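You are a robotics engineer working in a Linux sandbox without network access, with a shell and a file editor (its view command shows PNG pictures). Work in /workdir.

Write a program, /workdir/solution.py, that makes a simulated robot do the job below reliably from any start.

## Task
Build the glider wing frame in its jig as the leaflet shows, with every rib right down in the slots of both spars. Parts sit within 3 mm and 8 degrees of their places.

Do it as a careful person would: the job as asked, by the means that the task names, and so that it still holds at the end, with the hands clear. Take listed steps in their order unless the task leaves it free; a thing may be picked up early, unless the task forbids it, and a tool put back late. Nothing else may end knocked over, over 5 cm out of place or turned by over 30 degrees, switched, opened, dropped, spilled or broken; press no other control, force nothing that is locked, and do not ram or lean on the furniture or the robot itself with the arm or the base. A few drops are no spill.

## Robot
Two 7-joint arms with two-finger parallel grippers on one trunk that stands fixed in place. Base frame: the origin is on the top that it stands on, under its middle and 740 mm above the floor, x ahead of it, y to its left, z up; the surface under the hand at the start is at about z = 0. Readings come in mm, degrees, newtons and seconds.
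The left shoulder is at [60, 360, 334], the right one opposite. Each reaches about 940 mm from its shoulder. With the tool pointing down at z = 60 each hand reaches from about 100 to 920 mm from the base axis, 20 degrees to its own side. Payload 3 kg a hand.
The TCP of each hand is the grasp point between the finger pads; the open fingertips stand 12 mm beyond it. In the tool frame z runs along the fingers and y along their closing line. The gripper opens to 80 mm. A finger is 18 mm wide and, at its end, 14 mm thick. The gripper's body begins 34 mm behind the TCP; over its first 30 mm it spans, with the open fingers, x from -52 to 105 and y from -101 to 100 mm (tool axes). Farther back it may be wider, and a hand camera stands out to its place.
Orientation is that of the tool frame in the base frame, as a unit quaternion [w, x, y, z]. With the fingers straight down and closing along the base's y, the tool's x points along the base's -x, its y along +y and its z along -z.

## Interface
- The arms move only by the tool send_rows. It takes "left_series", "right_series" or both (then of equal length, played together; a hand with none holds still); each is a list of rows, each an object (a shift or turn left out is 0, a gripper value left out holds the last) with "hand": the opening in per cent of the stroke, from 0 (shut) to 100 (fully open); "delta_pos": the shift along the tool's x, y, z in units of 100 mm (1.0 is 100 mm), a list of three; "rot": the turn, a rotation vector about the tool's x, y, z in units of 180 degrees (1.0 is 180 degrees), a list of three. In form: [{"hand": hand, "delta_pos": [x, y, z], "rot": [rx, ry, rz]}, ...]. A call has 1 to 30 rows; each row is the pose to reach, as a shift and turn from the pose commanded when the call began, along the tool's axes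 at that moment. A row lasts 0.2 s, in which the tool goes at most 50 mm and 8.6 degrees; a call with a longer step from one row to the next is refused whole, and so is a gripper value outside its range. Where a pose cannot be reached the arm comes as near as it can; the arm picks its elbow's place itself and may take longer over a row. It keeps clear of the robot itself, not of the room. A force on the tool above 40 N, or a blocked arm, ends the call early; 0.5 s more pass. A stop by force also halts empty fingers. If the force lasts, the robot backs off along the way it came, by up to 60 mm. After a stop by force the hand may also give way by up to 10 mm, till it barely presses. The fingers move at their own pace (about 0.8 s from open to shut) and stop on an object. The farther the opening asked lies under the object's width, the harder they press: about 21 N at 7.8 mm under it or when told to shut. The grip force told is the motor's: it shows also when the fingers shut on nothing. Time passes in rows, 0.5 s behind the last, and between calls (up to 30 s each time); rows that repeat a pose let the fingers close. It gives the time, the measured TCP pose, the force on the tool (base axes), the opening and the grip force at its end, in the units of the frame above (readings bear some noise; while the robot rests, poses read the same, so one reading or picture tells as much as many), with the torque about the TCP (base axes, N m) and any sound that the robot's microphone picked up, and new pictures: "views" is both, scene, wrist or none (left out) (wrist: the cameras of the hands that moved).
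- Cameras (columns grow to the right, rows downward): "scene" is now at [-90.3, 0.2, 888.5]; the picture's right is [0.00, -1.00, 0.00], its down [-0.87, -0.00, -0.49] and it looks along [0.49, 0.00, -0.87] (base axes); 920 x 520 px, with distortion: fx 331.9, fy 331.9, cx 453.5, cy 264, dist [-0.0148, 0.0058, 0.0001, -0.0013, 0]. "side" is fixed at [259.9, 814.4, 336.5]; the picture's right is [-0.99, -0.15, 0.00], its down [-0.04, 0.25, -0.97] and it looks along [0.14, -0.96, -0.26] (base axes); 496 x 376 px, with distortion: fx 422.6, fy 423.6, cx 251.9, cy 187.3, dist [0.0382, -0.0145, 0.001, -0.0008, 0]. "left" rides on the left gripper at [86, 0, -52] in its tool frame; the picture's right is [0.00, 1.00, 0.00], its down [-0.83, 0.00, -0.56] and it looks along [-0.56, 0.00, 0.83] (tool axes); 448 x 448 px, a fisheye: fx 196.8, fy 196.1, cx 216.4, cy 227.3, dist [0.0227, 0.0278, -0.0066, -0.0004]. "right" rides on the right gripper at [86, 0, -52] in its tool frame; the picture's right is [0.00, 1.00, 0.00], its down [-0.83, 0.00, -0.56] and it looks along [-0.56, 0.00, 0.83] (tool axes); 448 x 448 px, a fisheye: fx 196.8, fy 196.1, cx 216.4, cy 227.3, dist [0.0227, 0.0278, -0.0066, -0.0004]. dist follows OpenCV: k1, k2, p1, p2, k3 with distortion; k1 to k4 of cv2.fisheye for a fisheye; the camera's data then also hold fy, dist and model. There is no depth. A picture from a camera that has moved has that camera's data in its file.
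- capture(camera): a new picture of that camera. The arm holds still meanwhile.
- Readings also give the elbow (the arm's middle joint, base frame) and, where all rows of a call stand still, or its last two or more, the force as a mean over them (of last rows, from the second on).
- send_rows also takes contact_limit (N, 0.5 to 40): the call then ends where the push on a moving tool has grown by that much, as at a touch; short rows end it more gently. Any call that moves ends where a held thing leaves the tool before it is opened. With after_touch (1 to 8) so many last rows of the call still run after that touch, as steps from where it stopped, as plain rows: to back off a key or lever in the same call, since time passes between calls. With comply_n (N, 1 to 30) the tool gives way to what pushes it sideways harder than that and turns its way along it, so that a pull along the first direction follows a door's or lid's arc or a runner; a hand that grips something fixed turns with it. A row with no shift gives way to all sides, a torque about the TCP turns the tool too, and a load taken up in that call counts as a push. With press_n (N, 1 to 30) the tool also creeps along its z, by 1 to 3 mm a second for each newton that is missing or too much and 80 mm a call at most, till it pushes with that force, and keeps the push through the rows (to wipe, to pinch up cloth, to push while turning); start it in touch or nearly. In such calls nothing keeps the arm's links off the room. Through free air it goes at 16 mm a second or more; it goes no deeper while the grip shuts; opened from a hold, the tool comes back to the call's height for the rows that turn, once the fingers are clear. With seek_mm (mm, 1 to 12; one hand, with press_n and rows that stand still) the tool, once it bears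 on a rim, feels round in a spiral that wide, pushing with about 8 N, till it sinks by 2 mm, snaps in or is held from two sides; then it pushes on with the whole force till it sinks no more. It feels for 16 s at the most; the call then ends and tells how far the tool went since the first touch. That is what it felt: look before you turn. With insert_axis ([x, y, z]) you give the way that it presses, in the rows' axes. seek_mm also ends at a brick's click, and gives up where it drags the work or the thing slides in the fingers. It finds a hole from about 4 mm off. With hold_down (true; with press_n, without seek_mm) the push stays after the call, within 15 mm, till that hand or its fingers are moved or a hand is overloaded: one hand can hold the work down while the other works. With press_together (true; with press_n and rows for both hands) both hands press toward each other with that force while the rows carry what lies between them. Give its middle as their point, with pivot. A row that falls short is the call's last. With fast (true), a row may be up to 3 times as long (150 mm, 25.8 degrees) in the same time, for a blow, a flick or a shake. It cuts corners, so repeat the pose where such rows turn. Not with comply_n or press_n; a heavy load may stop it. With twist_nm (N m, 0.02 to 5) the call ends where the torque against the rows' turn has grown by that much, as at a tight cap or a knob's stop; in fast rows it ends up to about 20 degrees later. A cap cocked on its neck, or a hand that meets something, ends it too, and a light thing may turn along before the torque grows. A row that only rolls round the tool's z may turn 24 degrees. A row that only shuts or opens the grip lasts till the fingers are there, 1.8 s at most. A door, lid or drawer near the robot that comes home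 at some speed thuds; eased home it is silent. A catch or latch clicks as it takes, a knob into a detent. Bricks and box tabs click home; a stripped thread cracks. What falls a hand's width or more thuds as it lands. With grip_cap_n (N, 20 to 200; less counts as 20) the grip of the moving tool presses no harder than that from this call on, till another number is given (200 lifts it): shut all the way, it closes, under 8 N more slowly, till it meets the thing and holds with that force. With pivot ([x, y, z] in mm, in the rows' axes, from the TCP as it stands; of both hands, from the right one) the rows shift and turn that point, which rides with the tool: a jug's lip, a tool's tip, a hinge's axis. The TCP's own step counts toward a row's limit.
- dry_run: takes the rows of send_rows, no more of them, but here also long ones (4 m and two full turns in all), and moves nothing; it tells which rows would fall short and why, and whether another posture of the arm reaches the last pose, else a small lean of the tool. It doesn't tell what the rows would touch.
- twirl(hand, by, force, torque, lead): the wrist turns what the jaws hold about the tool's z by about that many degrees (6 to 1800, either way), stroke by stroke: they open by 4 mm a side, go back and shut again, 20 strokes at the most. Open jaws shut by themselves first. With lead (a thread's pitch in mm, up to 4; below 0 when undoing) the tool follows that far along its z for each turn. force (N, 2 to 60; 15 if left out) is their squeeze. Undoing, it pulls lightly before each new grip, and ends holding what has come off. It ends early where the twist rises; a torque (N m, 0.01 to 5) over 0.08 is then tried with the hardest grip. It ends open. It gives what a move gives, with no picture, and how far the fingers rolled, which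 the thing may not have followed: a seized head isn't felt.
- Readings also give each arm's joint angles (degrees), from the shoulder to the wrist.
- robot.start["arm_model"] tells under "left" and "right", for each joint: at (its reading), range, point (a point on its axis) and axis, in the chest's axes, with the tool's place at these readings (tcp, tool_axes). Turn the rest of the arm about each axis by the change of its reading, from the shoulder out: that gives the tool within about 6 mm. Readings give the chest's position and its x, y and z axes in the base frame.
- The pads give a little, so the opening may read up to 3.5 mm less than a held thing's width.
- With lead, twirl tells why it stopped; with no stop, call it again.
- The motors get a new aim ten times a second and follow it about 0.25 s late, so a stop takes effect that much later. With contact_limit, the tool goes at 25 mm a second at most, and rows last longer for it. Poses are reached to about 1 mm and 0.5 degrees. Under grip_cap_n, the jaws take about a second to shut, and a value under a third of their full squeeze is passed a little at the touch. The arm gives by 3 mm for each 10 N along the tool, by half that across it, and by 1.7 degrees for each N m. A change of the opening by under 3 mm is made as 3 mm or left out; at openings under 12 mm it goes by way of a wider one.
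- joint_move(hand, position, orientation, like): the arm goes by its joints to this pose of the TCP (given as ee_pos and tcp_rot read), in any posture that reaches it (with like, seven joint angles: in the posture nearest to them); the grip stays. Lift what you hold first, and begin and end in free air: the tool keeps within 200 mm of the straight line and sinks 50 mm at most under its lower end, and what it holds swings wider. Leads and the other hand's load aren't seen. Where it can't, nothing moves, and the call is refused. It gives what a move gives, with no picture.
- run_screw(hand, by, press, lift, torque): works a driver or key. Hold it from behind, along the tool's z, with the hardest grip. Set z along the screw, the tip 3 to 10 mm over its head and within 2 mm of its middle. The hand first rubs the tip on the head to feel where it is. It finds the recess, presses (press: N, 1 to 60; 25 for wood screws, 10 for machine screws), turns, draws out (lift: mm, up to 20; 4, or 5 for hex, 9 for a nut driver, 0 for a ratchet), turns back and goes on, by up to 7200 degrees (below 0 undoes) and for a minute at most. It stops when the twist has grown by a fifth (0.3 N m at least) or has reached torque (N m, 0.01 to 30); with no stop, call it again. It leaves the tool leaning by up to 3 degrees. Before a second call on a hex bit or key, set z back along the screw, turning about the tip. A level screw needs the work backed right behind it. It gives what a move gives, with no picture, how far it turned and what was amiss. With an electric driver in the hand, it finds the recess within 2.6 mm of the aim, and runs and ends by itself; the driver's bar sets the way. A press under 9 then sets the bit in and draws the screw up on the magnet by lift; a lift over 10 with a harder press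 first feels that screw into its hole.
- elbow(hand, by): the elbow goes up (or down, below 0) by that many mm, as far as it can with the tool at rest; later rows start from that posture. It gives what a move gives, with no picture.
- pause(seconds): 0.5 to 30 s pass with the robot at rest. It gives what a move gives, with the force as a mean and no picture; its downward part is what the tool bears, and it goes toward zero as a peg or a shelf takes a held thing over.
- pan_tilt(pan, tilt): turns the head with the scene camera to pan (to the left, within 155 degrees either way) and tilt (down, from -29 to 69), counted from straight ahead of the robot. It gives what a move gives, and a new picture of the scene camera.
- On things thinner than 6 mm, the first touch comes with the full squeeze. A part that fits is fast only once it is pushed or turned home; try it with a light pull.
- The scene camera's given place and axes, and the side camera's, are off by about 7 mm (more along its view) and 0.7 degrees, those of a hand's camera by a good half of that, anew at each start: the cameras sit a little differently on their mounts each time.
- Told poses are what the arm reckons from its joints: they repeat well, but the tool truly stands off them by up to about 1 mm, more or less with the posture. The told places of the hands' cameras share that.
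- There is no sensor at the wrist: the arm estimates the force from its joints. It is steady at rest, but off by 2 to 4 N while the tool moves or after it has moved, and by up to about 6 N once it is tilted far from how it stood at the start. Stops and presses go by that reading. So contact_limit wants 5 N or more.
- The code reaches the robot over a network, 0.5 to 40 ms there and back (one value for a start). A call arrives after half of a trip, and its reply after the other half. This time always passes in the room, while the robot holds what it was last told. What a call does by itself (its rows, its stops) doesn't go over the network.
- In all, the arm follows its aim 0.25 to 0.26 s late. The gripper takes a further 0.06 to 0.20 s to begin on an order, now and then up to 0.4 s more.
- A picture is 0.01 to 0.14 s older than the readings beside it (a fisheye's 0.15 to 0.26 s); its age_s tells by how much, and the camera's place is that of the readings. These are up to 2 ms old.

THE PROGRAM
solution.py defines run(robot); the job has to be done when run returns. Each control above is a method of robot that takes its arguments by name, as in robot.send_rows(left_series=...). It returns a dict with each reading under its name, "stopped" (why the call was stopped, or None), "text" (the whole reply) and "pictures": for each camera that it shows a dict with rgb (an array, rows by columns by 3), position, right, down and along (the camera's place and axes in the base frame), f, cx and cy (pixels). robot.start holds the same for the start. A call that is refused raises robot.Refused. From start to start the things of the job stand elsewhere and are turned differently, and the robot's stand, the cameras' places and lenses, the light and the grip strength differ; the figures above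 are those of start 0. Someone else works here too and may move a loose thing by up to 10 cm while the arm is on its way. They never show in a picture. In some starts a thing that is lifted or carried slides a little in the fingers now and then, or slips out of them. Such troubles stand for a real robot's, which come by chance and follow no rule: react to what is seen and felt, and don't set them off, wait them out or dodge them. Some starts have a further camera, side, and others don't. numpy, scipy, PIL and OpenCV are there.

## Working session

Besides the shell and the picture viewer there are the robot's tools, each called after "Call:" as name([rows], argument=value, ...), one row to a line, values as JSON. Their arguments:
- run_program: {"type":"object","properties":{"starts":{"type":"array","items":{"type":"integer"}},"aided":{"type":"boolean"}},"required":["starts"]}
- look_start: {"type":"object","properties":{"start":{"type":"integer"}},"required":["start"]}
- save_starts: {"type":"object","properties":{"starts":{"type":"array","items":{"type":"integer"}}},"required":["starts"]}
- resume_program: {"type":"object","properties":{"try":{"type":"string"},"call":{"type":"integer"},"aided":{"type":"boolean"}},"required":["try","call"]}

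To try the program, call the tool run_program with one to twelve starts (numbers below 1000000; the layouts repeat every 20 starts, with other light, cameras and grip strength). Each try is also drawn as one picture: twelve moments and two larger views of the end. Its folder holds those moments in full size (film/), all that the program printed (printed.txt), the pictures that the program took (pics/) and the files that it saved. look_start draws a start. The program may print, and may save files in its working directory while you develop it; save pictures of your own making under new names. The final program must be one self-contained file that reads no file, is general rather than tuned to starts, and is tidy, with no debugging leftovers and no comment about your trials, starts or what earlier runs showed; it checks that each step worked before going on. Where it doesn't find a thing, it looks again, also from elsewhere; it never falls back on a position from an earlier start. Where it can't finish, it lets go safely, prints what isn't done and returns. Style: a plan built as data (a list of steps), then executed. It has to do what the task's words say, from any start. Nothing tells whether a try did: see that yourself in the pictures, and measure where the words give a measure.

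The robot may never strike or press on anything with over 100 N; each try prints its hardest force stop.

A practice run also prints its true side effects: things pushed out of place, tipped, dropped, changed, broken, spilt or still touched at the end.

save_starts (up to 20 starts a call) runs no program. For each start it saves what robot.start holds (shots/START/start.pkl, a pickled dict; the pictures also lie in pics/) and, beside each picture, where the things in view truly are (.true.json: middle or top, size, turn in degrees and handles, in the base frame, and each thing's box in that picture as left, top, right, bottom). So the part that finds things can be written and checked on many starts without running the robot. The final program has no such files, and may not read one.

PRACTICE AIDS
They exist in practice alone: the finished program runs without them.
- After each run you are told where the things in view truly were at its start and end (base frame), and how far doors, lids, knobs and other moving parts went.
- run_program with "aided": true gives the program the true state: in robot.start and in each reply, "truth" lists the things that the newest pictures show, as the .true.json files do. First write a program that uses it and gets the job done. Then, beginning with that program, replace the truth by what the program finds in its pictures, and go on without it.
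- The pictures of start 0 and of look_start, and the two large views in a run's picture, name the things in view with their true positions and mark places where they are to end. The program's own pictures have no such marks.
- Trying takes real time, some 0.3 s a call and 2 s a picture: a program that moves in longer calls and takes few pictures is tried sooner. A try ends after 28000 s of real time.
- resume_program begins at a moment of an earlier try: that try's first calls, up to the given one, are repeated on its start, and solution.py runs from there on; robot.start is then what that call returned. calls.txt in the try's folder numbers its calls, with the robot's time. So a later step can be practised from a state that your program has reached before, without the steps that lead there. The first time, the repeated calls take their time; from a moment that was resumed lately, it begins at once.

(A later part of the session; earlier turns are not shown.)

Call:
run_program(starts=[24,32,34,37,39,25,27,40,41,43,46,50], aided=true)

```text
start 24: the simulator could not run this start; take another

start 32: the simulator could not run this start; take another

start 34: the program ran to its end; ended at 1179 s after 781 calls; force stops 0; side effects: none; picture: runs/053_start34/film.png
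truly, at the start (base frame, mm): main spar middle [521.0, -105.0, 20.0], turned -90.0 degrees; rear spar middle [485.0, -105.0, 17.0], turned -90.0 degrees; wing rib middle [367.0, 240.0, 22.0], turned -90.0 degrees; wing rib middle [375.0, 195.0, 24.0], turned -90.0 degrees; wing rib middle [371.0, 150.0, 23.0], turned -90.0 degrees; wing rib middle [371.0, -360.0, 23.0], turned -90.0 degrees; wing rib middle [367.0, -405.0, 22.0], turned -90.0 degrees; wing rib middle [375.0, -450.0, 24.0], turned -90.0 degrees; carbon tube middle [449.0, -105.0, 14.0], turned -90.0 degrees; servo saddle middle [611.0, -416.0, 20.0], turned -13.0 degrees; leaflet middle [647.0, -105.0, 133.0], turned -90.0 degrees; balsa carton middle [500.0, 370.0, 30.0], turned 0.0 degrees; film carton middle [500.0, -580.0, 30.0], turned 180.0 degrees
truly, at the end (base frame, mm): main spar middle [255.0, -106.0, 19.0], turned -90.0 degrees; rear spar middle [317.0, -106.0, 16.0], turned -90.0 degrees; wing rib middle [287.0, -256.0, 23.0], turned -90.0 degrees; wing rib middle [295.0, -136.0, 25.0], turned -90.0 degrees; wing rib middle [291.0, -196.0, 24.0], turned -90.0 degrees; wing rib middle [291.0, -16.0, 24.0], turned -90.0 degrees; wing rib middle [287.0, 44.0, 23.0], turned -90.0 degrees; wing rib middle [295.0, -75.0, 25.0], turned -89.0 degrees; carbon tube middle [277.0, -106.0, 32.0], turned -90.0 degrees; servo saddle middle [317.0, -107.0, 29.0], turned 89.0 degrees; film carton middle [500.0, -580.0, 30.0], turned 180.0 degrees; balsa carton middle [500.0, 370.0, 30.0], turned 0.0 degrees; leaflet middle [647.0, -105.0, 133.0], turned -90.0 degrees; clip-in motor middle [524.0, 616.0, 35.0], turned -90.0 degrees
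servo saddle astride the rear spar: the right hand did not arrive (stopped in row 1 (right hand): the held thing left the tool; the commanded pose is now the measured one)
The wing frame is built.

start 37: the program ran to its end; ended at 1287 s after 848 calls; force stops 2, the hardest at 54 N; side effects: none; picture: runs/053_start37/film.png
truly, at the start (base frame, mm): main spar middle [521.0, -55.0, 20.0], turned -90.0 degrees; rear spar middle [485.0, -55.0, 17.0], turned -90.0 degrees; wing rib middle [367.0, 290.0, 22.0], turned -90.0 degrees; wing rib middle [375.0, 245.0, 24.0], turned -90.0 degrees; wing rib middle [371.0, 200.0, 23.0], turned -90.0 degrees; wing rib middle [371.0, -310.0, 23.0], turned -90.0 degrees; wing rib middle [367.0, -355.0, 22.0], turned -90.0 degrees; wing rib middle [375.0, -400.0, 24.0], turned -90.0 degrees; carbon tube middle [449.0, -55.0, 14.0], turned -90.0 degrees; servo saddle middle [569.0, -339.0, 20.0], turned -18.0 degrees; balsa carton middle [500.0, 420.0, 30.0], turned 0.0 degrees; leaflet middle [651.0, -70.0, 133.0], turned -91.0 degrees; film carton middle [500.0, -530.0, 30.0], turned -180.0 degrees
truly, at the end (base frame, mm): main spar middle [255.0, -55.0, 19.0], turned -90.0 degrees; rear spar middle [317.0, -55.0, 16.0], turned -90.0 degrees; wing rib middle [287.0, -205.0, 23.0], turned -90.0 degrees; wing rib middle [295.0, -85.0, 25.0], turned -90.0 degrees; wing rib middle [291.0, -145.0, 24.0], turned -90.0 degrees; wing rib middle [291.0, 35.0, 24.0], turned -90.0 degrees; wing rib middle [287.0, 95.0, 23.0], turned -90.0 degrees; wing rib middle [295.0, -25.0, 25.0], turned -90.0 degrees; carbon tube middle [278.0, -56.0, 32.0], turned -90.0 degrees; servo saddle middle [317.0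, -56.0, 29.0], turned 90.0 degrees; film carton middle [500.0, -530.0, 30.0], turned -180.0 degrees; balsa carton middle [500.0, 420.0, 30.0], turned 0.0 degrees; leaflet middle [651.0, -70.0, 133.0], turned -91.0 degrees; clip-in motor middle [524.0, 666.0, 35.0], turned -90.0 degrees
right orange rib into both spars: the orange rib has slipped out of the fingers
servo saddle astride the rear spar: the fingers have missed the servo saddle
The wing frame is built.

start 39: the program ran to its end; ended at 1102 s after 758 calls; force stops 0; side effects: none; picture: runs/053_start39/film.png
truly, at the start (base frame, mm): main spar middle [521.0, -55.0, 20.0], turned -90.0 degrees; rear spar middle [485.0, -55.0, 17.0], turned -90.0 degrees; wing rib middle [367.0, 290.0, 22.0], turned -90.0 degrees; wing rib middle [375.0, 245.0, 24.0], turned -90.0 degrees; wing rib middle [371.0, 200.0, 23.0], turned -90.0 degrees; wing rib middle [371.0, -310.0, 23.0], turned -90.0 degrees; wing rib middle [367.0, -355.0, 22.0], turned -90.0 degrees; wing rib middle [375.0, -400.0, 24.0], turned -90.0 degrees; carbon tube middle [449.0, -55.0, 14.0], turned -90.0 degrees; servo saddle middle [625.0, -228.0, 20.0], turned 13.0 degrees; leaflet middle [647.0, 44.0, 133.0], turned -90.0 degrees; balsa carton middle [500.0, 420.0, 30.0], turned 0.0 degrees; film carton middle [500.0, -530.0, 30.0], turned -180.0 degrees
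truly, at the end (base frame, mm): main spar middle [255.0, -55.0, 19.0], turned -90.0 degrees; rear spar middle [317.0, -55.0, 16.0], turned -90.0 degrees; wing rib middle [287.0, -205.0, 23.0], turned -90.0 degrees; wing rib middle [295.0, -85.0, 25.0], turned -90.0 degrees; wing rib middle [291.0, -145.0, 24.0], turned -90.0 degrees; wing rib middle [291.0, 35.0, 24.0], turned -90.0 degrees; wing rib middle [287.0, 95.0, 23.0], turned -90.0 degrees; wing rib middle [295.0, -25.0, 25.0], turned -90.0 degrees; carbon tube middle [277.0, -55.0, 32.0], turned -90.0 degrees; servo saddle middle [318.0, -54.0, 29.0], turned -90.0 degrees; film carton middle [500.0, -530.0, 30.0], turned -180.0 degrees; balsa carton middle [500.0, 420.0, 30.0], turned 0.0 degrees; leaflet middle [647.0, 44.0, 133.0], turned -90.0 degrees; clip-in motor middle [524.0, 666.0, 35.0], turned -90.0 degrees
The wing frame is built.

start 25: the program ran to its end; ended at 2335 s after 1249 calls; force stops 1, the hardest at 40 N; side effects: none; picture: runs/053_start25/film.png
truly, at the start (base frame, mm): main spar middle [521.0, -55.0, 20.0], turned -90.0 degrees; rear spar middle [485.0, -55.0, 17.0], turned -90.0 degrees; wing rib middle [367.0, 290.0, 22.0], turned -90.0 degrees; wing rib middle [375.0, 245.0, 24.0], turned -90.0 degrees; wing rib middle [371.0, 200.0, 23.0], turned -90.0 degrees; wing rib middle [371.0, -310.0, 23.0], turned -90.0 degrees; wing rib middle [367.0, -355.0, 22.0], turned -90.0 degrees; wing rib middle [375.0, -400.0, 24.0], turned -90.0 degrees; carbon tube middle [449.0, -55.0, 14.0], turned -90.0 degrees; servo saddle middle [674.0, -343.0, 20.0], turned -62.0 degrees; leaflet middle [642.0, -67.0, 133.0], turned -89.0 degrees; balsa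 carton middle [500.0, 420.0, 30.0], turned 0.0 degrees; film carton middle [500.0, -530.0, 30.0], turned -180.0 degrees
truly, at the end (base frame, mm): main spar middle [255.0, -55.0, 19.0], turned -90.0 degrees; rear spar middle [317.0, -55.0, 16.0], turned -90.0 degrees; wing rib middle [287.0, -205.0, 23.0], turned -90.0 degrees; wing rib middle [295.0, -85.0, 25.0], turned -90.0 degrees; wing rib middle [291.0, -145.0, 24.0], turned -90.0 degrees; wing rib middle [291.0, 35.0, 24.0], turned -90.0 degrees; wing rib middle [287.0, 95.0, 23.0], turned -90.0 degrees; wing rib middle [295.0, -25.0, 25.0], turned -90.0 degrees; carbon tube middle [277.0, -55.0, 32.0], turned -90.0 degrees; servo saddle middle [674.0, -343.0, 20.0], turned -62.0 degrees; film carton middle [500.0, -530.0, 30.0], turned -180.0 degrees; balsa carton middle [500.0, 420.0, 30.0], turned 0.0 degrees; leaflet middle [642.0, -67.0, 133.0], turned -89.0 degrees; clip-in motor middle [524.0, 666.0, 35.0], turned -90.0 degrees
servo saddle astride the rear spar: there is no room to take the servo saddle
servo saddle astride the rear spar: there is no room to take the servo saddle
servo saddle astride the rear spar: there is no room to take the servo saddle
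servo saddle astride the rear spar: there is no room to take the servo saddle
servo saddle astride the rear spar: there is no room to take the servo saddle
servo saddle astride the rear spar: there is no room to take the servo saddle
servo saddle astride the rear spar: there is no room to take the servo saddle
servo saddle astride the rear spar: there is no room to take the servo saddle
servo saddle astride the rear spar: there is no room to take the servo saddle
servo saddle astride the rear spar: there is no room to take the servo saddle
servo saddle astride the rear spar: there is no room to take the servo saddle
servo saddle astride the rear spar: there is no room to take the servo saddle
Not done: servo saddle astride the rear spar; hands clear

start 27: the simulator could not run this start; take another

start 40: the simulator could not run this start; take another

start 41: the simulator could not run this start; take another

start 43: the program ran to its end; ended at 1071 s after 744 calls; force stops 1, the hardest at 40 N; side effects: none; picture: runs/053_start43/film.png
truly, at the start (base frame, mm): main spar middle [521.0, -55.0, 20.0], turned -90.0 degrees; rear spar middle [485.0, -55.0, 17.0], turned -90.0 degrees; wing rib middle [367.0, 290.0, 22.0], turned -90.0 degrees; wing rib middle [375.0, 245.0, 24.0], turned -90.0 degrees; wing rib middle [371.0, 200.0, 23.0], turned -90.0 degrees; wing rib middle [371.0, -310.0, 23.0], turned -90.0 degrees; wing rib middle [367.0, -355.0, 22.0], turned -90.0 degrees; wing rib middle [375.0, -400.0, 24.0], turned -90.0 degrees; carbon tube middle [449.0, -55.0, 14.0], turned -90.0 degrees; servo saddle middle [651.0, -336.0, 20.0], turned 78.0 degrees; leaflet middle [644.0, -28.0, 133.0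], turned -92.0 degrees; balsa carton middle [500.0, 420.0, 30.0], turned 0.0 degrees; film carton middle [500.0, -530.0, 30.0], turned 180.0 degrees
truly, at the end (base frame, mm): main spar middle [255.0, -55.0, 19.0], turned -90.0 degrees; rear spar middle [317.0, -55.0, 16.0], turned -90.0 degrees; wing rib middle [287.0, -205.0, 23.0], turned -90.0 degrees; wing rib middle [295.0, -85.0, 25.0], turned -90.0 degrees; wing rib middle [291.0, -145.0, 24.0], turned -90.0 degrees; wing rib middle [291.0, 35.0, 24.0], turned -90.0 degrees; wing rib middle [287.0, 95.0, 23.0], turned -90.0 degrees; wing rib middle [295.0, -25.0, 25.0], turned -90.0 degrees; carbon tube middle [277.0, -56.0, 32.0], turned -90.0 degrees; servo saddle middle [318.0, -55.0, 29.0], turned 90.0 degrees; balsa carton middle [500.0, 420.0, 30.0], turned 0.0 degrees; film carton middle [500.0, -530.0, 30.0], turned 180.0 degrees; leaflet middle [644.0, -28.0, 133.0], turned -92.0 degrees; clip-in motor middle [525.0, 666.0, 35.0], turned -90.0 degrees
The wing frame is built.

start 46: the program ran to its end; ended at 1178 s after 849 calls; force stops 0; side effects: none; picture: runs/053_start46/film.png
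truly, at the start (base frame, mm): main spar middle [521.0, -55.0, 20.0], turned -90.0 degrees; rear spar middle [485.0, -55.0, 17.0], turned -90.0 degrees; wing rib middle [367.0, 290.0, 22.0], turned -90.0 degrees; wing rib middle [375.0, 245.0, 24.0], turned -90.0 degrees; wing rib middle [371.0, 200.0, 23.0], turned -90.0 degrees; wing rib middle [371.0, -310.0, 23.0], turned -90.0 degrees; wing rib middle [367.0, -355.0, 22.0], turned -90.0 degrees; wing rib middle [375.0, -400.0, 24.0], turned -90.0 degrees; carbon tube middle [449.0, -55.0, 14.0], turned -90.0 degrees; servo saddle middle [548.0, -368.0, 20.0], turned 46.0 degrees; balsa carton middle [500.0, 420.0, 30.0], turned 0.0 degrees; leaflet middle [652.0, -93.0, 133.0], turned -91.0 degrees; film carton middle [500.0, -530.0, 30.0], turned 180.0 degrees
truly, at the end (base frame, mm): main spar middle [255.0, -56.0, 19.0], turned -90.0 degrees; rear spar middle [317.0, -55.0, 16.0], turned -90.0 degrees; wing rib middle [287.0, -206.0, 23.0], turned -90.0 degrees; wing rib middle [295.0, -86.0, 25.0], turned -90.0 degrees; wing rib middle [291.0, -145.0, 24.0], turned -90.0 degrees; wing rib middle [291.0, 35.0, 24.0], turned -90.0 degrees; wing rib middle [287.0, 94.0, 23.0], turned -90.0 degrees; wing rib middle [295.0, -25.0, 25.0], turned -90.0 degrees; carbon tube middle [277.0, -56.0, 32.0], turned -90.0 degrees; servo saddle middle [318.0, -57.0, 29.0], turned 90.0 degrees; film carton middle [500.0, -530.0, 30.0], turned 180.0 degrees; balsa carton middle [500.0, 420.0, 30.0], turned 0.0 degrees; leaflet middle [652.0, -93.0, 133.0], turned -91.0 degrees; clip-in motor middle [525.0, 666.0, 35.0], turned -90.0 degrees
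The wing frame is built.

start 50: the program ran to its end; ended at 1116 s after 765 calls; force stops 0; side effects: none; picture: runs/053_start50/film.png
truly, at the start (base frame, mm): main spar middle [521.0, -55.0, 20.0], turned -90.0 degrees; rear spar middle [485.0, -55.0, 17.0], turned -90.0 degrees; wing rib middle [367.0, 290.0, 22.0], turned -90.0 degrees; wing rib middle [375.0, 245.0, 24.0], turned -90.0 degrees; wing rib middle [371.0, 200.0, 23.0], turned -90.0 degrees; wing rib middle [371.0, -310.0, 23.0], turned -90.0 degrees; wing rib middle [367.0, -355.0, 22.0], turned -90.0 degrees; wing rib middle [375.0, -400.0, 24.0], turned -90.0 degrees; carbon tube middle [449.0, -55.0, 14.0], turned -90.0 degrees; servo saddle middle [674.0, -316.0, 20.0], turned 159.0 degrees; leaflet middle [641.0, -30.0, 133.0], turned -90.0 degrees; balsa carton middle [500.0, 420.0, 30.0], turned 0.0 degrees; film carton middle [500.0, -530.0, 30.0], turned -180.0 degrees
truly, at the end (base frame, mm): main spar middle [255.0, -55.0, 19.0], turned -90.0 degrees; rear spar middle [317.0, -55.0, 16.0], turned -90.0 degrees; wing rib middle [287.0, -205.0, 23.0], turned -90.0 degrees; wing rib middle [295.0, -85.0, 25.0], turned -90.0 degrees; wing rib middle [291.0, -145.0, 24.0], turned -90.0 degrees; wing rib middle [291.0, 35.0, 24.0], turned -90.0 degrees; wing rib middle [287.0, 95.0, 23.0], turned -90.0 degrees; wing rib middle [295.0, -25.0, 25.0], turned -90.0 degrees; carbon tube middle [277.0, -55.0, 32.0], turned -90.0 degrees; servo saddle middle [317.0, -56.0, 29.0], turned 90.0 degrees; balsa carton middle [500.0, 420.0, 30.0], turned 0.0 degrees; film carton middle [500.0, -530.0, 30.0], turned -180.0 degrees; leaflet middle [641.0, -30.0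, 133.0], turned -90.0 degrees; clip-in motor middle [524.0, 666.0, 35.0], turned -90.0 degrees
The wing frame is built.
```

```bash
cd /workdir; ls -d runs/053*; for s in 37 25 43 34 46; do echo "=== $s"; grep -E "##|TROUBLE|improvise|ASIDE|DRAGGED|LOCATE|moved (servo|leaflet)" runs/053_start$s/log.txt | cut -c1-260 | head -24; done
```

```text
runs/053_start24
runs/053_start25
runs/053_start27
runs/053_start32
runs/053_start34
runs/053_start37
runs/053_start39
runs/053_start40
runs/053_start41
runs/053_start43
runs/053_start46
runs/053_start50
=== 37
 167.5    ## call 104 stopped in row 2 (left hand): the held thing left the tool; the commanded pose is now the measured one ['stopped in row 2 (left hand): the held thing left the tool; the commanded pose is now the measured one']
 167.5 TROUBLE the orange rib has slipped out of the fingers
 193.2   LOCATE orange rib near [376. 244.  24.] (array([368.4, 244.4,  24.1]), '[328.4 244.4   8.5][ 0.  -0.1  0. ]', 'true', ([368.0, 243.0, 24.0], -90.0, 5)) call 115
 362.2    ## call 244 stopped in row 4 (right hand): the force on the tool passed its limit at 50 N (the readings are from after the stop); the commanded pose is now the measured one []
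 479.9    ## call 339 stopped in row 2 (left hand): the force on the tool passed its limit at 54 N (the readings are from after the stop); the commanded pose is now the measured one []
1052.2     improvise [ 569. -339.    8.] ('right', '[ 569.5 -339.3   17.2][  0.    0.1 100. ] open 76 w 52.0 held [ 0.  0. 18.][  0.  -0. -90.]')
1084.9   ASIDE [ 600.  -396.1   44.6][  0.    0.  179.8] call 763
1136.9    !! moved servo saddle [600.0, -396.0, 22.0] -28.0 -> [640.0, -421.0, 20.0] -28.0 0
1137.9    !! moved servo saddle [640.0, -421.0, 20.0] -28.0 -> [644.0, -423.0, 20.0] -28.0 0
1137.9   LOCATE servo saddle near [ 600. -396.   18.] (array([ 599.1, -396.6,    8. ]), '[ 599.  -396.6   -0.5][  0.   -0.8 151.7]', 'true', ([644.0, -423.0, 20.0], -28.0, 0)) call 781
1169.8 TROUBLE the fingers have missed the servo saddle
1218.8   LOCATE servo saddle near [ 599. -397.    8.] (array([ 643.6, -423.1,    8.4]), '[ 643.6 -423.1   -0.1][  0.   -0.5 151.9]', 'true', ([644.0, -423.0, 20.0], -28.0, 0)) call 810
=== 25
 130.0    ## call 81 stopped in row 2 (left hand): the force on the tool passed its limit at 40 N (the readings are from after the stop); the commanded pose is now the measured one []
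1064.3     improvise [ 674. -342.    8.] None
1064.3 TROUBLE there is no room to take the servo saddle
1169.3   LOCATE servo saddle near [ 674. -342.    8.] (array([ 673.9, -342.5,    7.7]), '[ 673.9 -342.6   -0.8][  0.    1.1 118. ]', 'true', ([674.0, -343.0, 20.0], -62.0, 0)) call 793
1169.3     improvise [ 674. -342.    8.] None
1169.3 TROUBLE there is no room to take the servo saddle
1284.8   LOCATE servo saddle near [ 674. -342.    8.] (array([ 674. , -342.5,    7.9]), '[ 674.  -342.6   -0.6][  0.    1.  118.1]', 'true', ([674.0, -343.0, 20.0], -62.0, 0)) call 838
1284.8     improvise [ 674. -342.    8.] None
1284.8 TROUBLE there is no room to take the servo saddle
1397.4   LOCATE servo saddle near [ 674. -342.    8.] (array([ 673.9, -342.4,    7.6]), '[ 674.  -342.6   -0.9][  0.    1.3 117.9]', 'true', ([674.0, -343.0, 20.0], -62.0, 0)) call 885
1397.4     improvise [ 674. -342.    8.] None
1397.4 TROUBLE there is no room to take the servo saddle
1509.0   LOCATE servo saddle near [ 674. -342.    8.] (array([ 674.1, -342.4,    7.6]), '[ 674.1 -342.6   -0.9][  0.    1.2 117.8]', 'true', ([674.0, -343.0, 20.0], -62.0, 0)) call 929
1509.0     improvise [ 674. -342.    8.] None
1509.0 TROUBLE there is no room to take the servo saddle
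1621.3   LOCATE servo saddle near [ 674. -342.    8.] (array([ 673.9, -342.5,    7.8]), '[ 673.9 -342.6   -0.7][  0.    0.9 118.1]', 'true', ([674.0, -343.0, 20.0], -62.0, 0)) call 974
1621.3     improvise [ 674. -343.    8.] None
1621.3 TROUBLE there is no room to take the servo saddle
1732.6   LOCATE servo saddle near [ 674. -343.    8.] (array([ 674. , -342.5,    7.7]), '[ 673.9 -342.3   -0.8][  0.   -1.8 117.6]', 'true', ([674.0, -343.0, 20.0], -62.0, 0)) call 1020
1732.6     improvise [ 674. -343.    8.] None
1732.6 TROUBLE there is no room to take the servo saddle
1846.4   LOCATE servo saddle near [ 674. -343.    8.] (array([ 673.9, -342.6,    7.7]), '[ 673.8 -342.4   -0.8][  0.   -1.5 117.7]', 'true', ([674.0, -343.0, 20.0], -62.0, 0)) call 1066
1846.4     improvise [ 674. -343.    8.] None
1846.4 TROUBLE there is no room to take the servo saddle
=== 43
 219.6    ## call 150 stopped in row 1 (left hand): the force on the tool passed its limit at 40 N (the readings are from after the stop); the commanded pose is now the measured one []
=== 34
1007.8     improvise [ 611. -416.    8.] ('right', '[ 611.1 -416.3   17.8][-0.   0.  61.5] open 68 w 52.0 held [ 0.  0. 18.][  0.  -0. -90.]')
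1020.8    ## call 705 stopped in row 1 (right hand): the held thing left the tool; the commanded pose is now the measured one ['stopped in row 1 (right hand): the held thing left the tool; the commanded pose is now the measured one']
1020.8 TROUBLE the right hand did not arrive (stopped in row 1 (right hand): the held thing left the tool; the commanded pose is now the measured one)
1034.6   ASIDE [ 599.4 -446.    61.1][  -0.1   -0.2 -180. ] call 714
1080.8   LOCATE servo saddle near [ 598. -446.   18.] (array([ 604.3, -448. ,    7.7]), '[ 604.5 -448.    -0.8][  0.    1.4 179.7]', 'true', ([604.0, -448.0, 20.0], 0.0, 0)) call 734
=== 46
```

```bash
cd /workdir; for s in 24 32 27 40 41; do echo "== $s"; ls -la runs/053_start$s; tail -n 5 runs/053_start$s/* 2>/dev/null | cut -c1-200; done; df -h /workdir /tmp; free -m
```

```text
== 24
total 224
drwxr-xr-x   4 agent agent  4096 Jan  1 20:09 .
drwxr-xr-x 122 agent agent  4096 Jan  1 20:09 ..
drwxr-xr-x   2 agent agent 20480 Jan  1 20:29 .link
-rw-r--r--   1 agent agent 18328 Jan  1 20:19 log.txt
drwxr-xr-x   2 agent agent  4096 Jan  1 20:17 pics
-rw-r--r--   1 agent agent     0 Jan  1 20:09 printed.txt
-rw-r--r--   1 agent agent 95627 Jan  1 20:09 solution.py
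-rw-r--r--   1 agent agent 66684 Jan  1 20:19 trace.txt
==> runs/053_start24/log.txt <==
 542.4     press 251,40 -> 3.7 | 6.3/-0 4.4/4 4.2/9 3.9/16 3.8/19 3.7/24 5.7/-2 | xy [ 0.4  -0.02]
 555.7     press 318,40 -> 0.4 | 3.5/1 1.1/2 0.9/8 0.5/15 0.4/20 0.4/21 3.1/-1 | xy [0.2  0.18]
 566.0    ## call 408 stopped in row 4 (right hand): the force on the tool passed its limit at 40 N (the readings are from after the stop); the commanded pose is now the measured one []
 566.8     press 251,40 -> 0.3 | 3.9/-0 0.8/-0 0.4/8 0.3/15 0.5/2 1.9/-1 | xy [0.1  0.58]
 581.7     press 318,40 -> 0.5 | 0.8/2 0.7/10 0.6/18 0.5/24 0.5/26 0.5/29 2.0/-1 | xy [ 0.2  -0.12]

==> runs/053_start24/pics <==

==> runs/053_start24/printed.txt <==

==> runs/053_start24/solution.py <==
    except Exception: LOG(traceback.format_exc()); raise
    finally:
        LOG('END cpu %.0f' % time.process_time())
        pickle.dump(dict(mo=_mo, presses=_presses, states=_states, ev=_ev, views=[dict(rgb=v.rgb, p=v.pose.p, R=v.pose.R, focal=v.focal, centre=v.centre, dist=v.dist, fisheye=v.fisheye,
            tool=(v.covers[0][1].p, v.covers[0][1].R, 2 * (-v.covers[0][0].prisms[0].high[1] + 0.3)) if v.covers else None) for v in _views]), open('dev.pkl', 'wb'))

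==> runs/053_start24/trace.txt <==
416 right 576.6 [318.1, 40.7, 41.9] [-0.088, -0.004, 0.996, 0.001] elbow [208.0, -217.1, 587.2] [37.3, 24.9, 17.0, 136.6, 2.5, 25.4, 50.3] [-0.2, -1.2, 24.3] 0.4
417 right 578.0 [318.1, 40.5, 41.9] [-0.088, -0.005, 0.996, 0.002] elbow [208.0, -217.1, 587.2] [37.2, 24.9, 17.1, 136.7, 2.5, 25.4, 50.2] [-1.1, -0.3, 26.5] 0.3
418 right 579.3 [318.1, 40.5, 41.9] [-0.088, -0.005, 0.996, 0.002] elbow [209.0, -217.3, 587.0] [37.1, 24.9, 17.1, 136.7, 2.5, 25.4, 50.2] [-1.6, -0.4, 29.3] 0.3
419 right 581.7 [318.0, 40.1, 43.4] [-0.087, -0.004, 0.996, 0.001] elbow [207.2, -218.0, 588.9] [37.4, 24.6, 16.9, 136.8, 2.4, 25.5, 50.5] [0.2, 0.7, -1.3] 0.0
420 right 582.9 [318.3, 40.1, 70.3] [-0.086, -0.004, 0.996, 0.001] elbow [192.0, -230.8, 602.8] [36.4, 20.3, 18.1, 137.6, 3.8, 28.9, 49.9] [0.1, -0.7, -3.2] 0.0
== 32
total 232
drwxr-xr-x   4 agent agent  4096 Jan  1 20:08 .
drwxr-xr-x 122 agent agent  4096 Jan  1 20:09 ..
drwxr-xr-x   2 agent agent 20480 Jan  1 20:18 .link
-rw-r--r--   1 agent agent 20868 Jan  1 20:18 log.txt
drwxr-xr-x   2 agent agent  4096 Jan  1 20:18 pics
-rw-r--r--   1 agent agent    78 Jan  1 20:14 printed.txt
-rw-r--r--   1 agent agent 95627 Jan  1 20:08 solution.py
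-rw-r--r--   1 agent agent 67910 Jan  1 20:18 trace.txt
==> runs/053_start32/log.txt <==
 591.8     press 318,-140 -> 0.1 | 2.4/0 0.6/3 0.4/9 0.3/16 0.2/22 0.2/25 0.1/30 2.3/0 | xy [ 0.45 -0.76]
 600.7    !! moved main spar [256.0, -55.0, 19.0] -90.0 -> [255.0, -55.0, 19.0] -90.0 2
 607.8     press 251,-140 -> -0.2 | 3.1/-0 0.2/1 -0.0/6 -0.0/14 -0.1/20 -0.2/27 -0.2/31 -0.2/33 2.0/-1 | xy [ 0.15 -0.17]
 623.1     press 318,-140 -> -0.2 | 0.3/-0 0.1/6 -0.0/13 -0.1/20 -0.1/26 -0.2/30 -0.2/32 1.8/-0 | xy [ 0.15 -0.36]
 625.0 STEP left white rib into both spars call 425 cpu 62

==> runs/053_start32/pics <==

==> runs/053_start32/printed.txt <==
right white rib into both spars: the white rib has slipped out of the fingers

==> runs/053_start32/solution.py <==
    except Exception: LOG(traceback.format_exc()); raise
    finally:
        LOG('END cpu %.0f' % time.process_time())
        pickle.dump(dict(mo=_mo, presses=_presses, states=_states, ev=_ev, views=[dict(rgb=v.rgb, p=v.pose.p, R=v.pose.R, focal=v.focal, centre=v.centre, dist=v.dist, fisheye=v.fisheye,
            tool=(v.covers[0][1].p, v.covers[0][1].R, 2 * (-v.covers[0][0].prisms[0].high[1] + 0.3)) if v.covers else None) for v in _views]), open('dev.pkl', 'wb'))

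==> runs/053_start32/trace.txt <==
427 left 629.5 [520.5, 284.5, 257.7] [-0.001, 0.001, 1.0, 0.0] elbow [98.0, 358.0, 657.9] [14.7, -8.1, -5.4, 139.8, -1.0, 48.4, 10.0] [-0.5, -1.8, -0.7] 0.0
428 left 631.6 [520.2, 283.9, 258.6] [-0.001, 0.001, 1.0, 0.0] elbow [93.9, 340.9, 658.0] [-6.5, -8.5, 15.7, 139.7, 3.1, 48.6, 7.0] [0.2, -1.8, -0.9] 0.0
429 right 633.4 [454.5, -288.0, 143.3] [-0.082, -0.018, 0.996, -0.002] elbow [140.1, -346.0, 649.9] [17.0, -0.2, -7.0, 149.6, 1.9, 39.9, 6.4] [0.8, -1.5, 2.1] 20.0
430 right 634.3 [423.8, -233.9, 86.5] [-0.119, -0.024, 0.993, -0.005] elbow [181.1, -316.9, 633.9] [21.0, 8.5, -2.5, 149.7, 6.7, 35.3, 9.8] [0.0, -0.5, 0.3] 20.0
431 right 635.2 [424.3, -234.1, 87.0] [-0.121, -0.025, 0.992, -0.003] elbow [180.9, -318.2, 634.1] [20.8, 8.5, -2.4, 149.5, 6.9, 35.6, 9.4] [0.6, -0.2, 0.0] 20.0
== 27
total 240
drwxr-xr-x   4 agent agent  4096 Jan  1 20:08 .
drwxr-xr-x 122 agent agent  4096 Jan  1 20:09 ..
drwxr-xr-x   2 agent agent 28672 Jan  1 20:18 .link
-rw-r--r--   1 agent agent 19967 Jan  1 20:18 log.txt
drwxr-xr-x   2 agent agent  4096 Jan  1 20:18 pics
-rw-r--r--   1 agent agent     0 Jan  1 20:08 printed.txt
-rw-r--r--   1 agent agent 95627 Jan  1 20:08 solution.py
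-rw-r--r--   1 agent agent 72908 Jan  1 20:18 trace.txt
==> runs/053_start27/log.txt <==
 584.1    !! moved wing rib [292.0, 34.0, 27.0] -90.0 -> [291.0, 35.0, 24.0] -90.0 0
 586.2     press 319,-200 -> 2.4 | 12.4/-1 10.5/1 9.3/6 3.3/0 2.4/-0 4.4/-1 | xy [ 0.1  -0.69]
 600.4     press 252,-200 -> -0.0 | 6.9/1 4.0/0 2.9/7 1.8/9 0.1/12 0.1/17 -0.0/22 1.6/0 | xy [ 0.1  -0.72]
 615.3     press 319,-200 -> -0.7 | 2.1/-0 0.3/1 0.1/10 0.0/12 -0.6/17 -0.7/20 -0.7/22 1.6/-0 | xy [2.3  0.01]
 617.3 STEP left blue rib into both spars call 455 cpu 40

==> runs/053_start27/pics <==

==> runs/053_start27/printed.txt <==

==> runs/053_start27/solution.py <==
    except Exception: LOG(traceback.format_exc()); raise
    finally:
        LOG('END cpu %.0f' % time.process_time())
        pickle.dump(dict(mo=_mo, presses=_presses, states=_states, ev=_ev, views=[dict(rgb=v.rgb, p=v.pose.p, R=v.pose.R, focal=v.focal, centre=v.centre, dist=v.dist, fisheye=v.fisheye,
            tool=(v.covers[0][1].p, v.covers[0][1].R, 2 * (-v.covers[0][0].prisms[0].high[1] + 0.3)) if v.covers else None) for v in _views]), open('dev.pkl', 'wb'))

==> runs/053_start27/trace.txt <==
457 left 621.8 [522.0, 284.4, 258.0] [-0.002, -0.001, 1.0, -0.004] elbow [97.0, 348.9, 658.1] [2.1, -7.9, 7.1, 139.4, 1.8, 48.6, 7.9] [-0.3, 0.9, -0.2] 0.0
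458 left 622.8 [521.3, 284.3, 258.6] [-0.002, -0.001, 1.0, -0.002] elbow [94.8, 341.0, 658.1] [-6.6, -8.4, 15.8, 139.5, 3.4, 48.7, 6.9] [0.4, 1.0, -0.3] 0.0
459 right 625.4 [465.5, -317.4, 147.4] [-0.082, 0.008, 0.997, 0.002] elbow [143.0, -352.1, 650.1] [18.6, 0.1, -13.0, 148.3, 1.8, 40.9, 5.1] [1.5, -3.3, 1.9] 20.0
460 right 626.3 [437.9, -280.4, 92.9] [-0.121, 0.013, 0.993, 0.002] elbow [180.1, -328.0, 635.9] [21.1, 7.8, -9.5, 149.3, 7.3, 36.8, 6.6] [0.5, -2.9, 0.8] 20.0
461 right 627.2 [438.0, -280.4, 92.9] [-0.121, 0.013, 0.993, 0.003] elbow [180.1, -328.0, 635.9] [21.0, 7.8, -9.5, 149.4, 7.4, 36.7, 6.5] [0.4, -2.9, 0.8] 20.0
== 40
total 228
drwxr-xr-x   4 agent agent  4096 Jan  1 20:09 .
drwxr-xr-x 122 agent agent  4096 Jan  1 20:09 ..
drwxr-xr-x   2 agent agent 20480 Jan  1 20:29 .link
-rw-r--r--   1 agent agent 19566 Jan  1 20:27 log.txt
drwxr-xr-x   2 agent agent  4096 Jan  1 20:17 pics
-rw-r--r--   1 agent agent     0 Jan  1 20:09 printed.txt
-rw-r--r--   1 agent agent 95627 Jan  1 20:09 solution.py
-rw-r--r--   1 agent agent 68644 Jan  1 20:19 trace.txt
==> runs/053_start40/log.txt <==
 585.9    !! moved wing rib [291.0, 34.0, 25.0] -90.0 -> [292.0, 34.0, 29.0] -90.0 3
 587.1    !! moved main spar [256.0, -56.0, 24.0] -90.0 -> [256.0, -56.0, 20.0] -90.0 5
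 587.1    !! moved wing rib [292.0, 34.0, 29.0] -90.0 -> [291.0, 34.0, 24.0] -90.0 1
 587.1     press 320,-200 -> 2.8 | 11.6/0 9.7/-0 7.7/2 4.8/2 4.2/6 4.1/7 3.7/10 2.8/10 4.7/-0 | xy [ 0.64 -0.46]
 604.0     press 253,-200 -> 1.4 | 6.8/-2 3.9/-0 3.2/4 2.9/10 2.1/16 2.0/18 1.5/18 1.4/21 2.8/-2 | xy [ 0.34 -0.74]

==> runs/053_start40/pics <==

==> runs/053_start40/printed.txt <==

==> runs/053_start40/solution.py <==
    except Exception: LOG(traceback.format_exc()); raise
    finally:
        LOG('END cpu %.0f' % time.process_time())
        pickle.dump(dict(mo=_mo, presses=_presses, states=_states, ev=_ev, views=[dict(rgb=v.rgb, p=v.pose.p, R=v.pose.R, focal=v.focal, centre=v.centre, dist=v.dist, fisheye=v.fisheye,
            tool=(v.covers[0][1].p, v.covers[0][1].R, 2 * (-v.covers[0][0].prisms[0].high[1] + 0.3)) if v.covers else None) for v in _views]), open('dev.pkl', 'wb'))

==> runs/053_start40/trace.txt <==
429 left 597.8 [253.3, -200.6, 51.4] [-0.086, -0.003, 0.996, -0.004] elbow [194.0, 148.0, 543.2] [52.2, 36.0, 17.2, 114.4, -1.2, 34.3, 67.9] [-1.0, 0.8, 16.4] 0.0
430 left 599.1 [253.3, -200.5, 51.3] [-0.086, -0.002, 0.996, -0.006] elbow [194.0, 147.9, 544.0] [52.2, 36.0, 17.2, 114.5, -1.2, 34.1, 67.8] [-1.3, -0.9, 17.8] 0.0
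431 left 600.4 [253.3, -200.6, 50.8] [-0.085, -0.002, 0.996, -0.006] elbow [193.8, 148.2, 542.9] [52.2, 36.0, 17.1, 114.6, -1.2, 33.9, 67.8] [0.3, -0.7, 18.7] 0.0
432 left 602.5 [253.3, -200.7, 50.7] [-0.085, -0.003, 0.996, -0.006] elbow [192.9, 148.0, 543.0] [52.3, 36.0, 17.1, 114.6, -1.3, 33.8, 67.9] [0.0, 0.2, 21.0] 0.0
433 left 604.0 [253.3, -200.4, 52.1] [-0.09, -0.003, 0.996, 0.0] elbow [194.0, 147.9, 542.9] [52.2, 36.1, 17.2, 114.0, -1.0, 35.2, 67.8] [1.5, -2.0, -1.4] 0.0
== 41
total 236
drwxr-xr-x   4 agent agent  4096 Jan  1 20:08 .
drwxr-xr-x 122 agent agent  4096 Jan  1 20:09 ..
drwxr-xr-x   2 agent agent 24576 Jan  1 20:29 .link
-rw-r--r--   1 agent agent 20050 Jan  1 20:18 log.txt
drwxr-xr-x   2 agent agent  4096 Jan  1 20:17 pics
-rw-r--r--   1 agent agent     0 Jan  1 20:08 printed.txt
-rw-r--r--   1 agent agent 95627 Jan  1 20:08 solution.py
-rw-r--r--   1 agent agent 69986 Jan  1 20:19 trace.txt
==> runs/053_start41/log.txt <==
 576.8    !! moved wing rib [296.0, -86.0, 29.0] -90.0 -> [295.0, -85.0, 26.0] -90.0 1
 576.8    !! moved wing rib [293.0, 34.0, 31.0] -90.0 -> [291.0, 35.0, 24.0] -90.0 1
 576.8    !! moved wing rib [296.0, -26.0, 30.0] -90.0 -> [295.0, -25.0, 25.0] -90.0 1
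 577.7     press 318,-200 -> 2.0 | 11.8/1 10.0/2 6.1/1 4.6/3 3.5/4 2.0/4 4.1/0 | xy [-0.12  0.5 ]
 592.8     press 251,-200 -> 0.6 | 5.9/-2 3.2/-1 1.0/1 0.9/7 0.8/13 0.7/18 0.6/22 2.5/-5 | xy [ 0.68 -0.11]

==> runs/053_start41/pics <==

==> runs/053_start41/printed.txt <==

==> runs/053_start41/solution.py <==
    except Exception: LOG(traceback.format_exc()); raise
    finally:
        LOG('END cpu %.0f' % time.process_time())
        pickle.dump(dict(mo=_mo, presses=_presses, states=_states, ev=_ev, views=[dict(rgb=v.rgb, p=v.pose.p, R=v.pose.R, focal=v.focal, centre=v.centre, dist=v.dist, fisheye=v.fisheye,
            tool=(v.covers[0][1].p, v.covers[0][1].R, 2 * (-v.covers[0][0].prisms[0].high[1] + 0.3)) if v.covers else None) for v in _views]), open('dev.pkl', 'wb'))

==> runs/053_start41/trace.txt <==
439 left 596.8 [318.6, -199.8, 43.6] [-0.089, 0.002, 0.996, -0.001] elbow [236.8, 158.1, 520.0] [42.1, 41.6, 22.3, 107.2, -9.2, 38.9, 67.0] [0.2, -0.3, -1.3] 0.0
440 left 598.1 [317.6, -200.2, 41.0] [-0.085, 0.002, 0.996, -0.002] elbow [236.2, 156.2, 519.1] [42.6, 41.8, 21.9, 107.3, -9.6, 38.3, 67.5] [0.2, -0.1, -1.2] 0.0
441 left 599.5 [318.1, -200.5, 39.4] [-0.085, 0.002, 0.996, -0.002] elbow [237.0, 156.2, 518.0] [42.6, 42.0, 21.8, 107.2, -9.6, 38.2, 67.5] [-0.6, 1.3, 1.5] 0.0
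442 left 601.9 [318.2, -200.7, 39.2] [-0.085, 0.001, 0.996, -0.003] elbow [236.9, 156.0, 516.9] [42.5, 42.1, 21.9, 107.2, -9.5, 38.0, 67.3] [-2.3, 2.1, 8.0] 0.0
443 left 603.2 [318.2, -200.6, 39.1] [-0.085, 0.002, 0.996, -0.005] elbow [237.0, 156.1, 518.0] [42.4, 42.0, 22.0, 107.4, -9.5, 37.7, 67.2] [-1.6, 1.5, 13.6] 0.0
Filesystem      Size  Used Avail Use% Mounted on
/dev/vda        252G  5.0G   77G   7% /
/dev/vda        252G  5.0G   77G   7% /
               total        used        free      shared  buff/cache   available
Mem:            3984         355        3409          13         449        3628
Swap:              0           0           0
```

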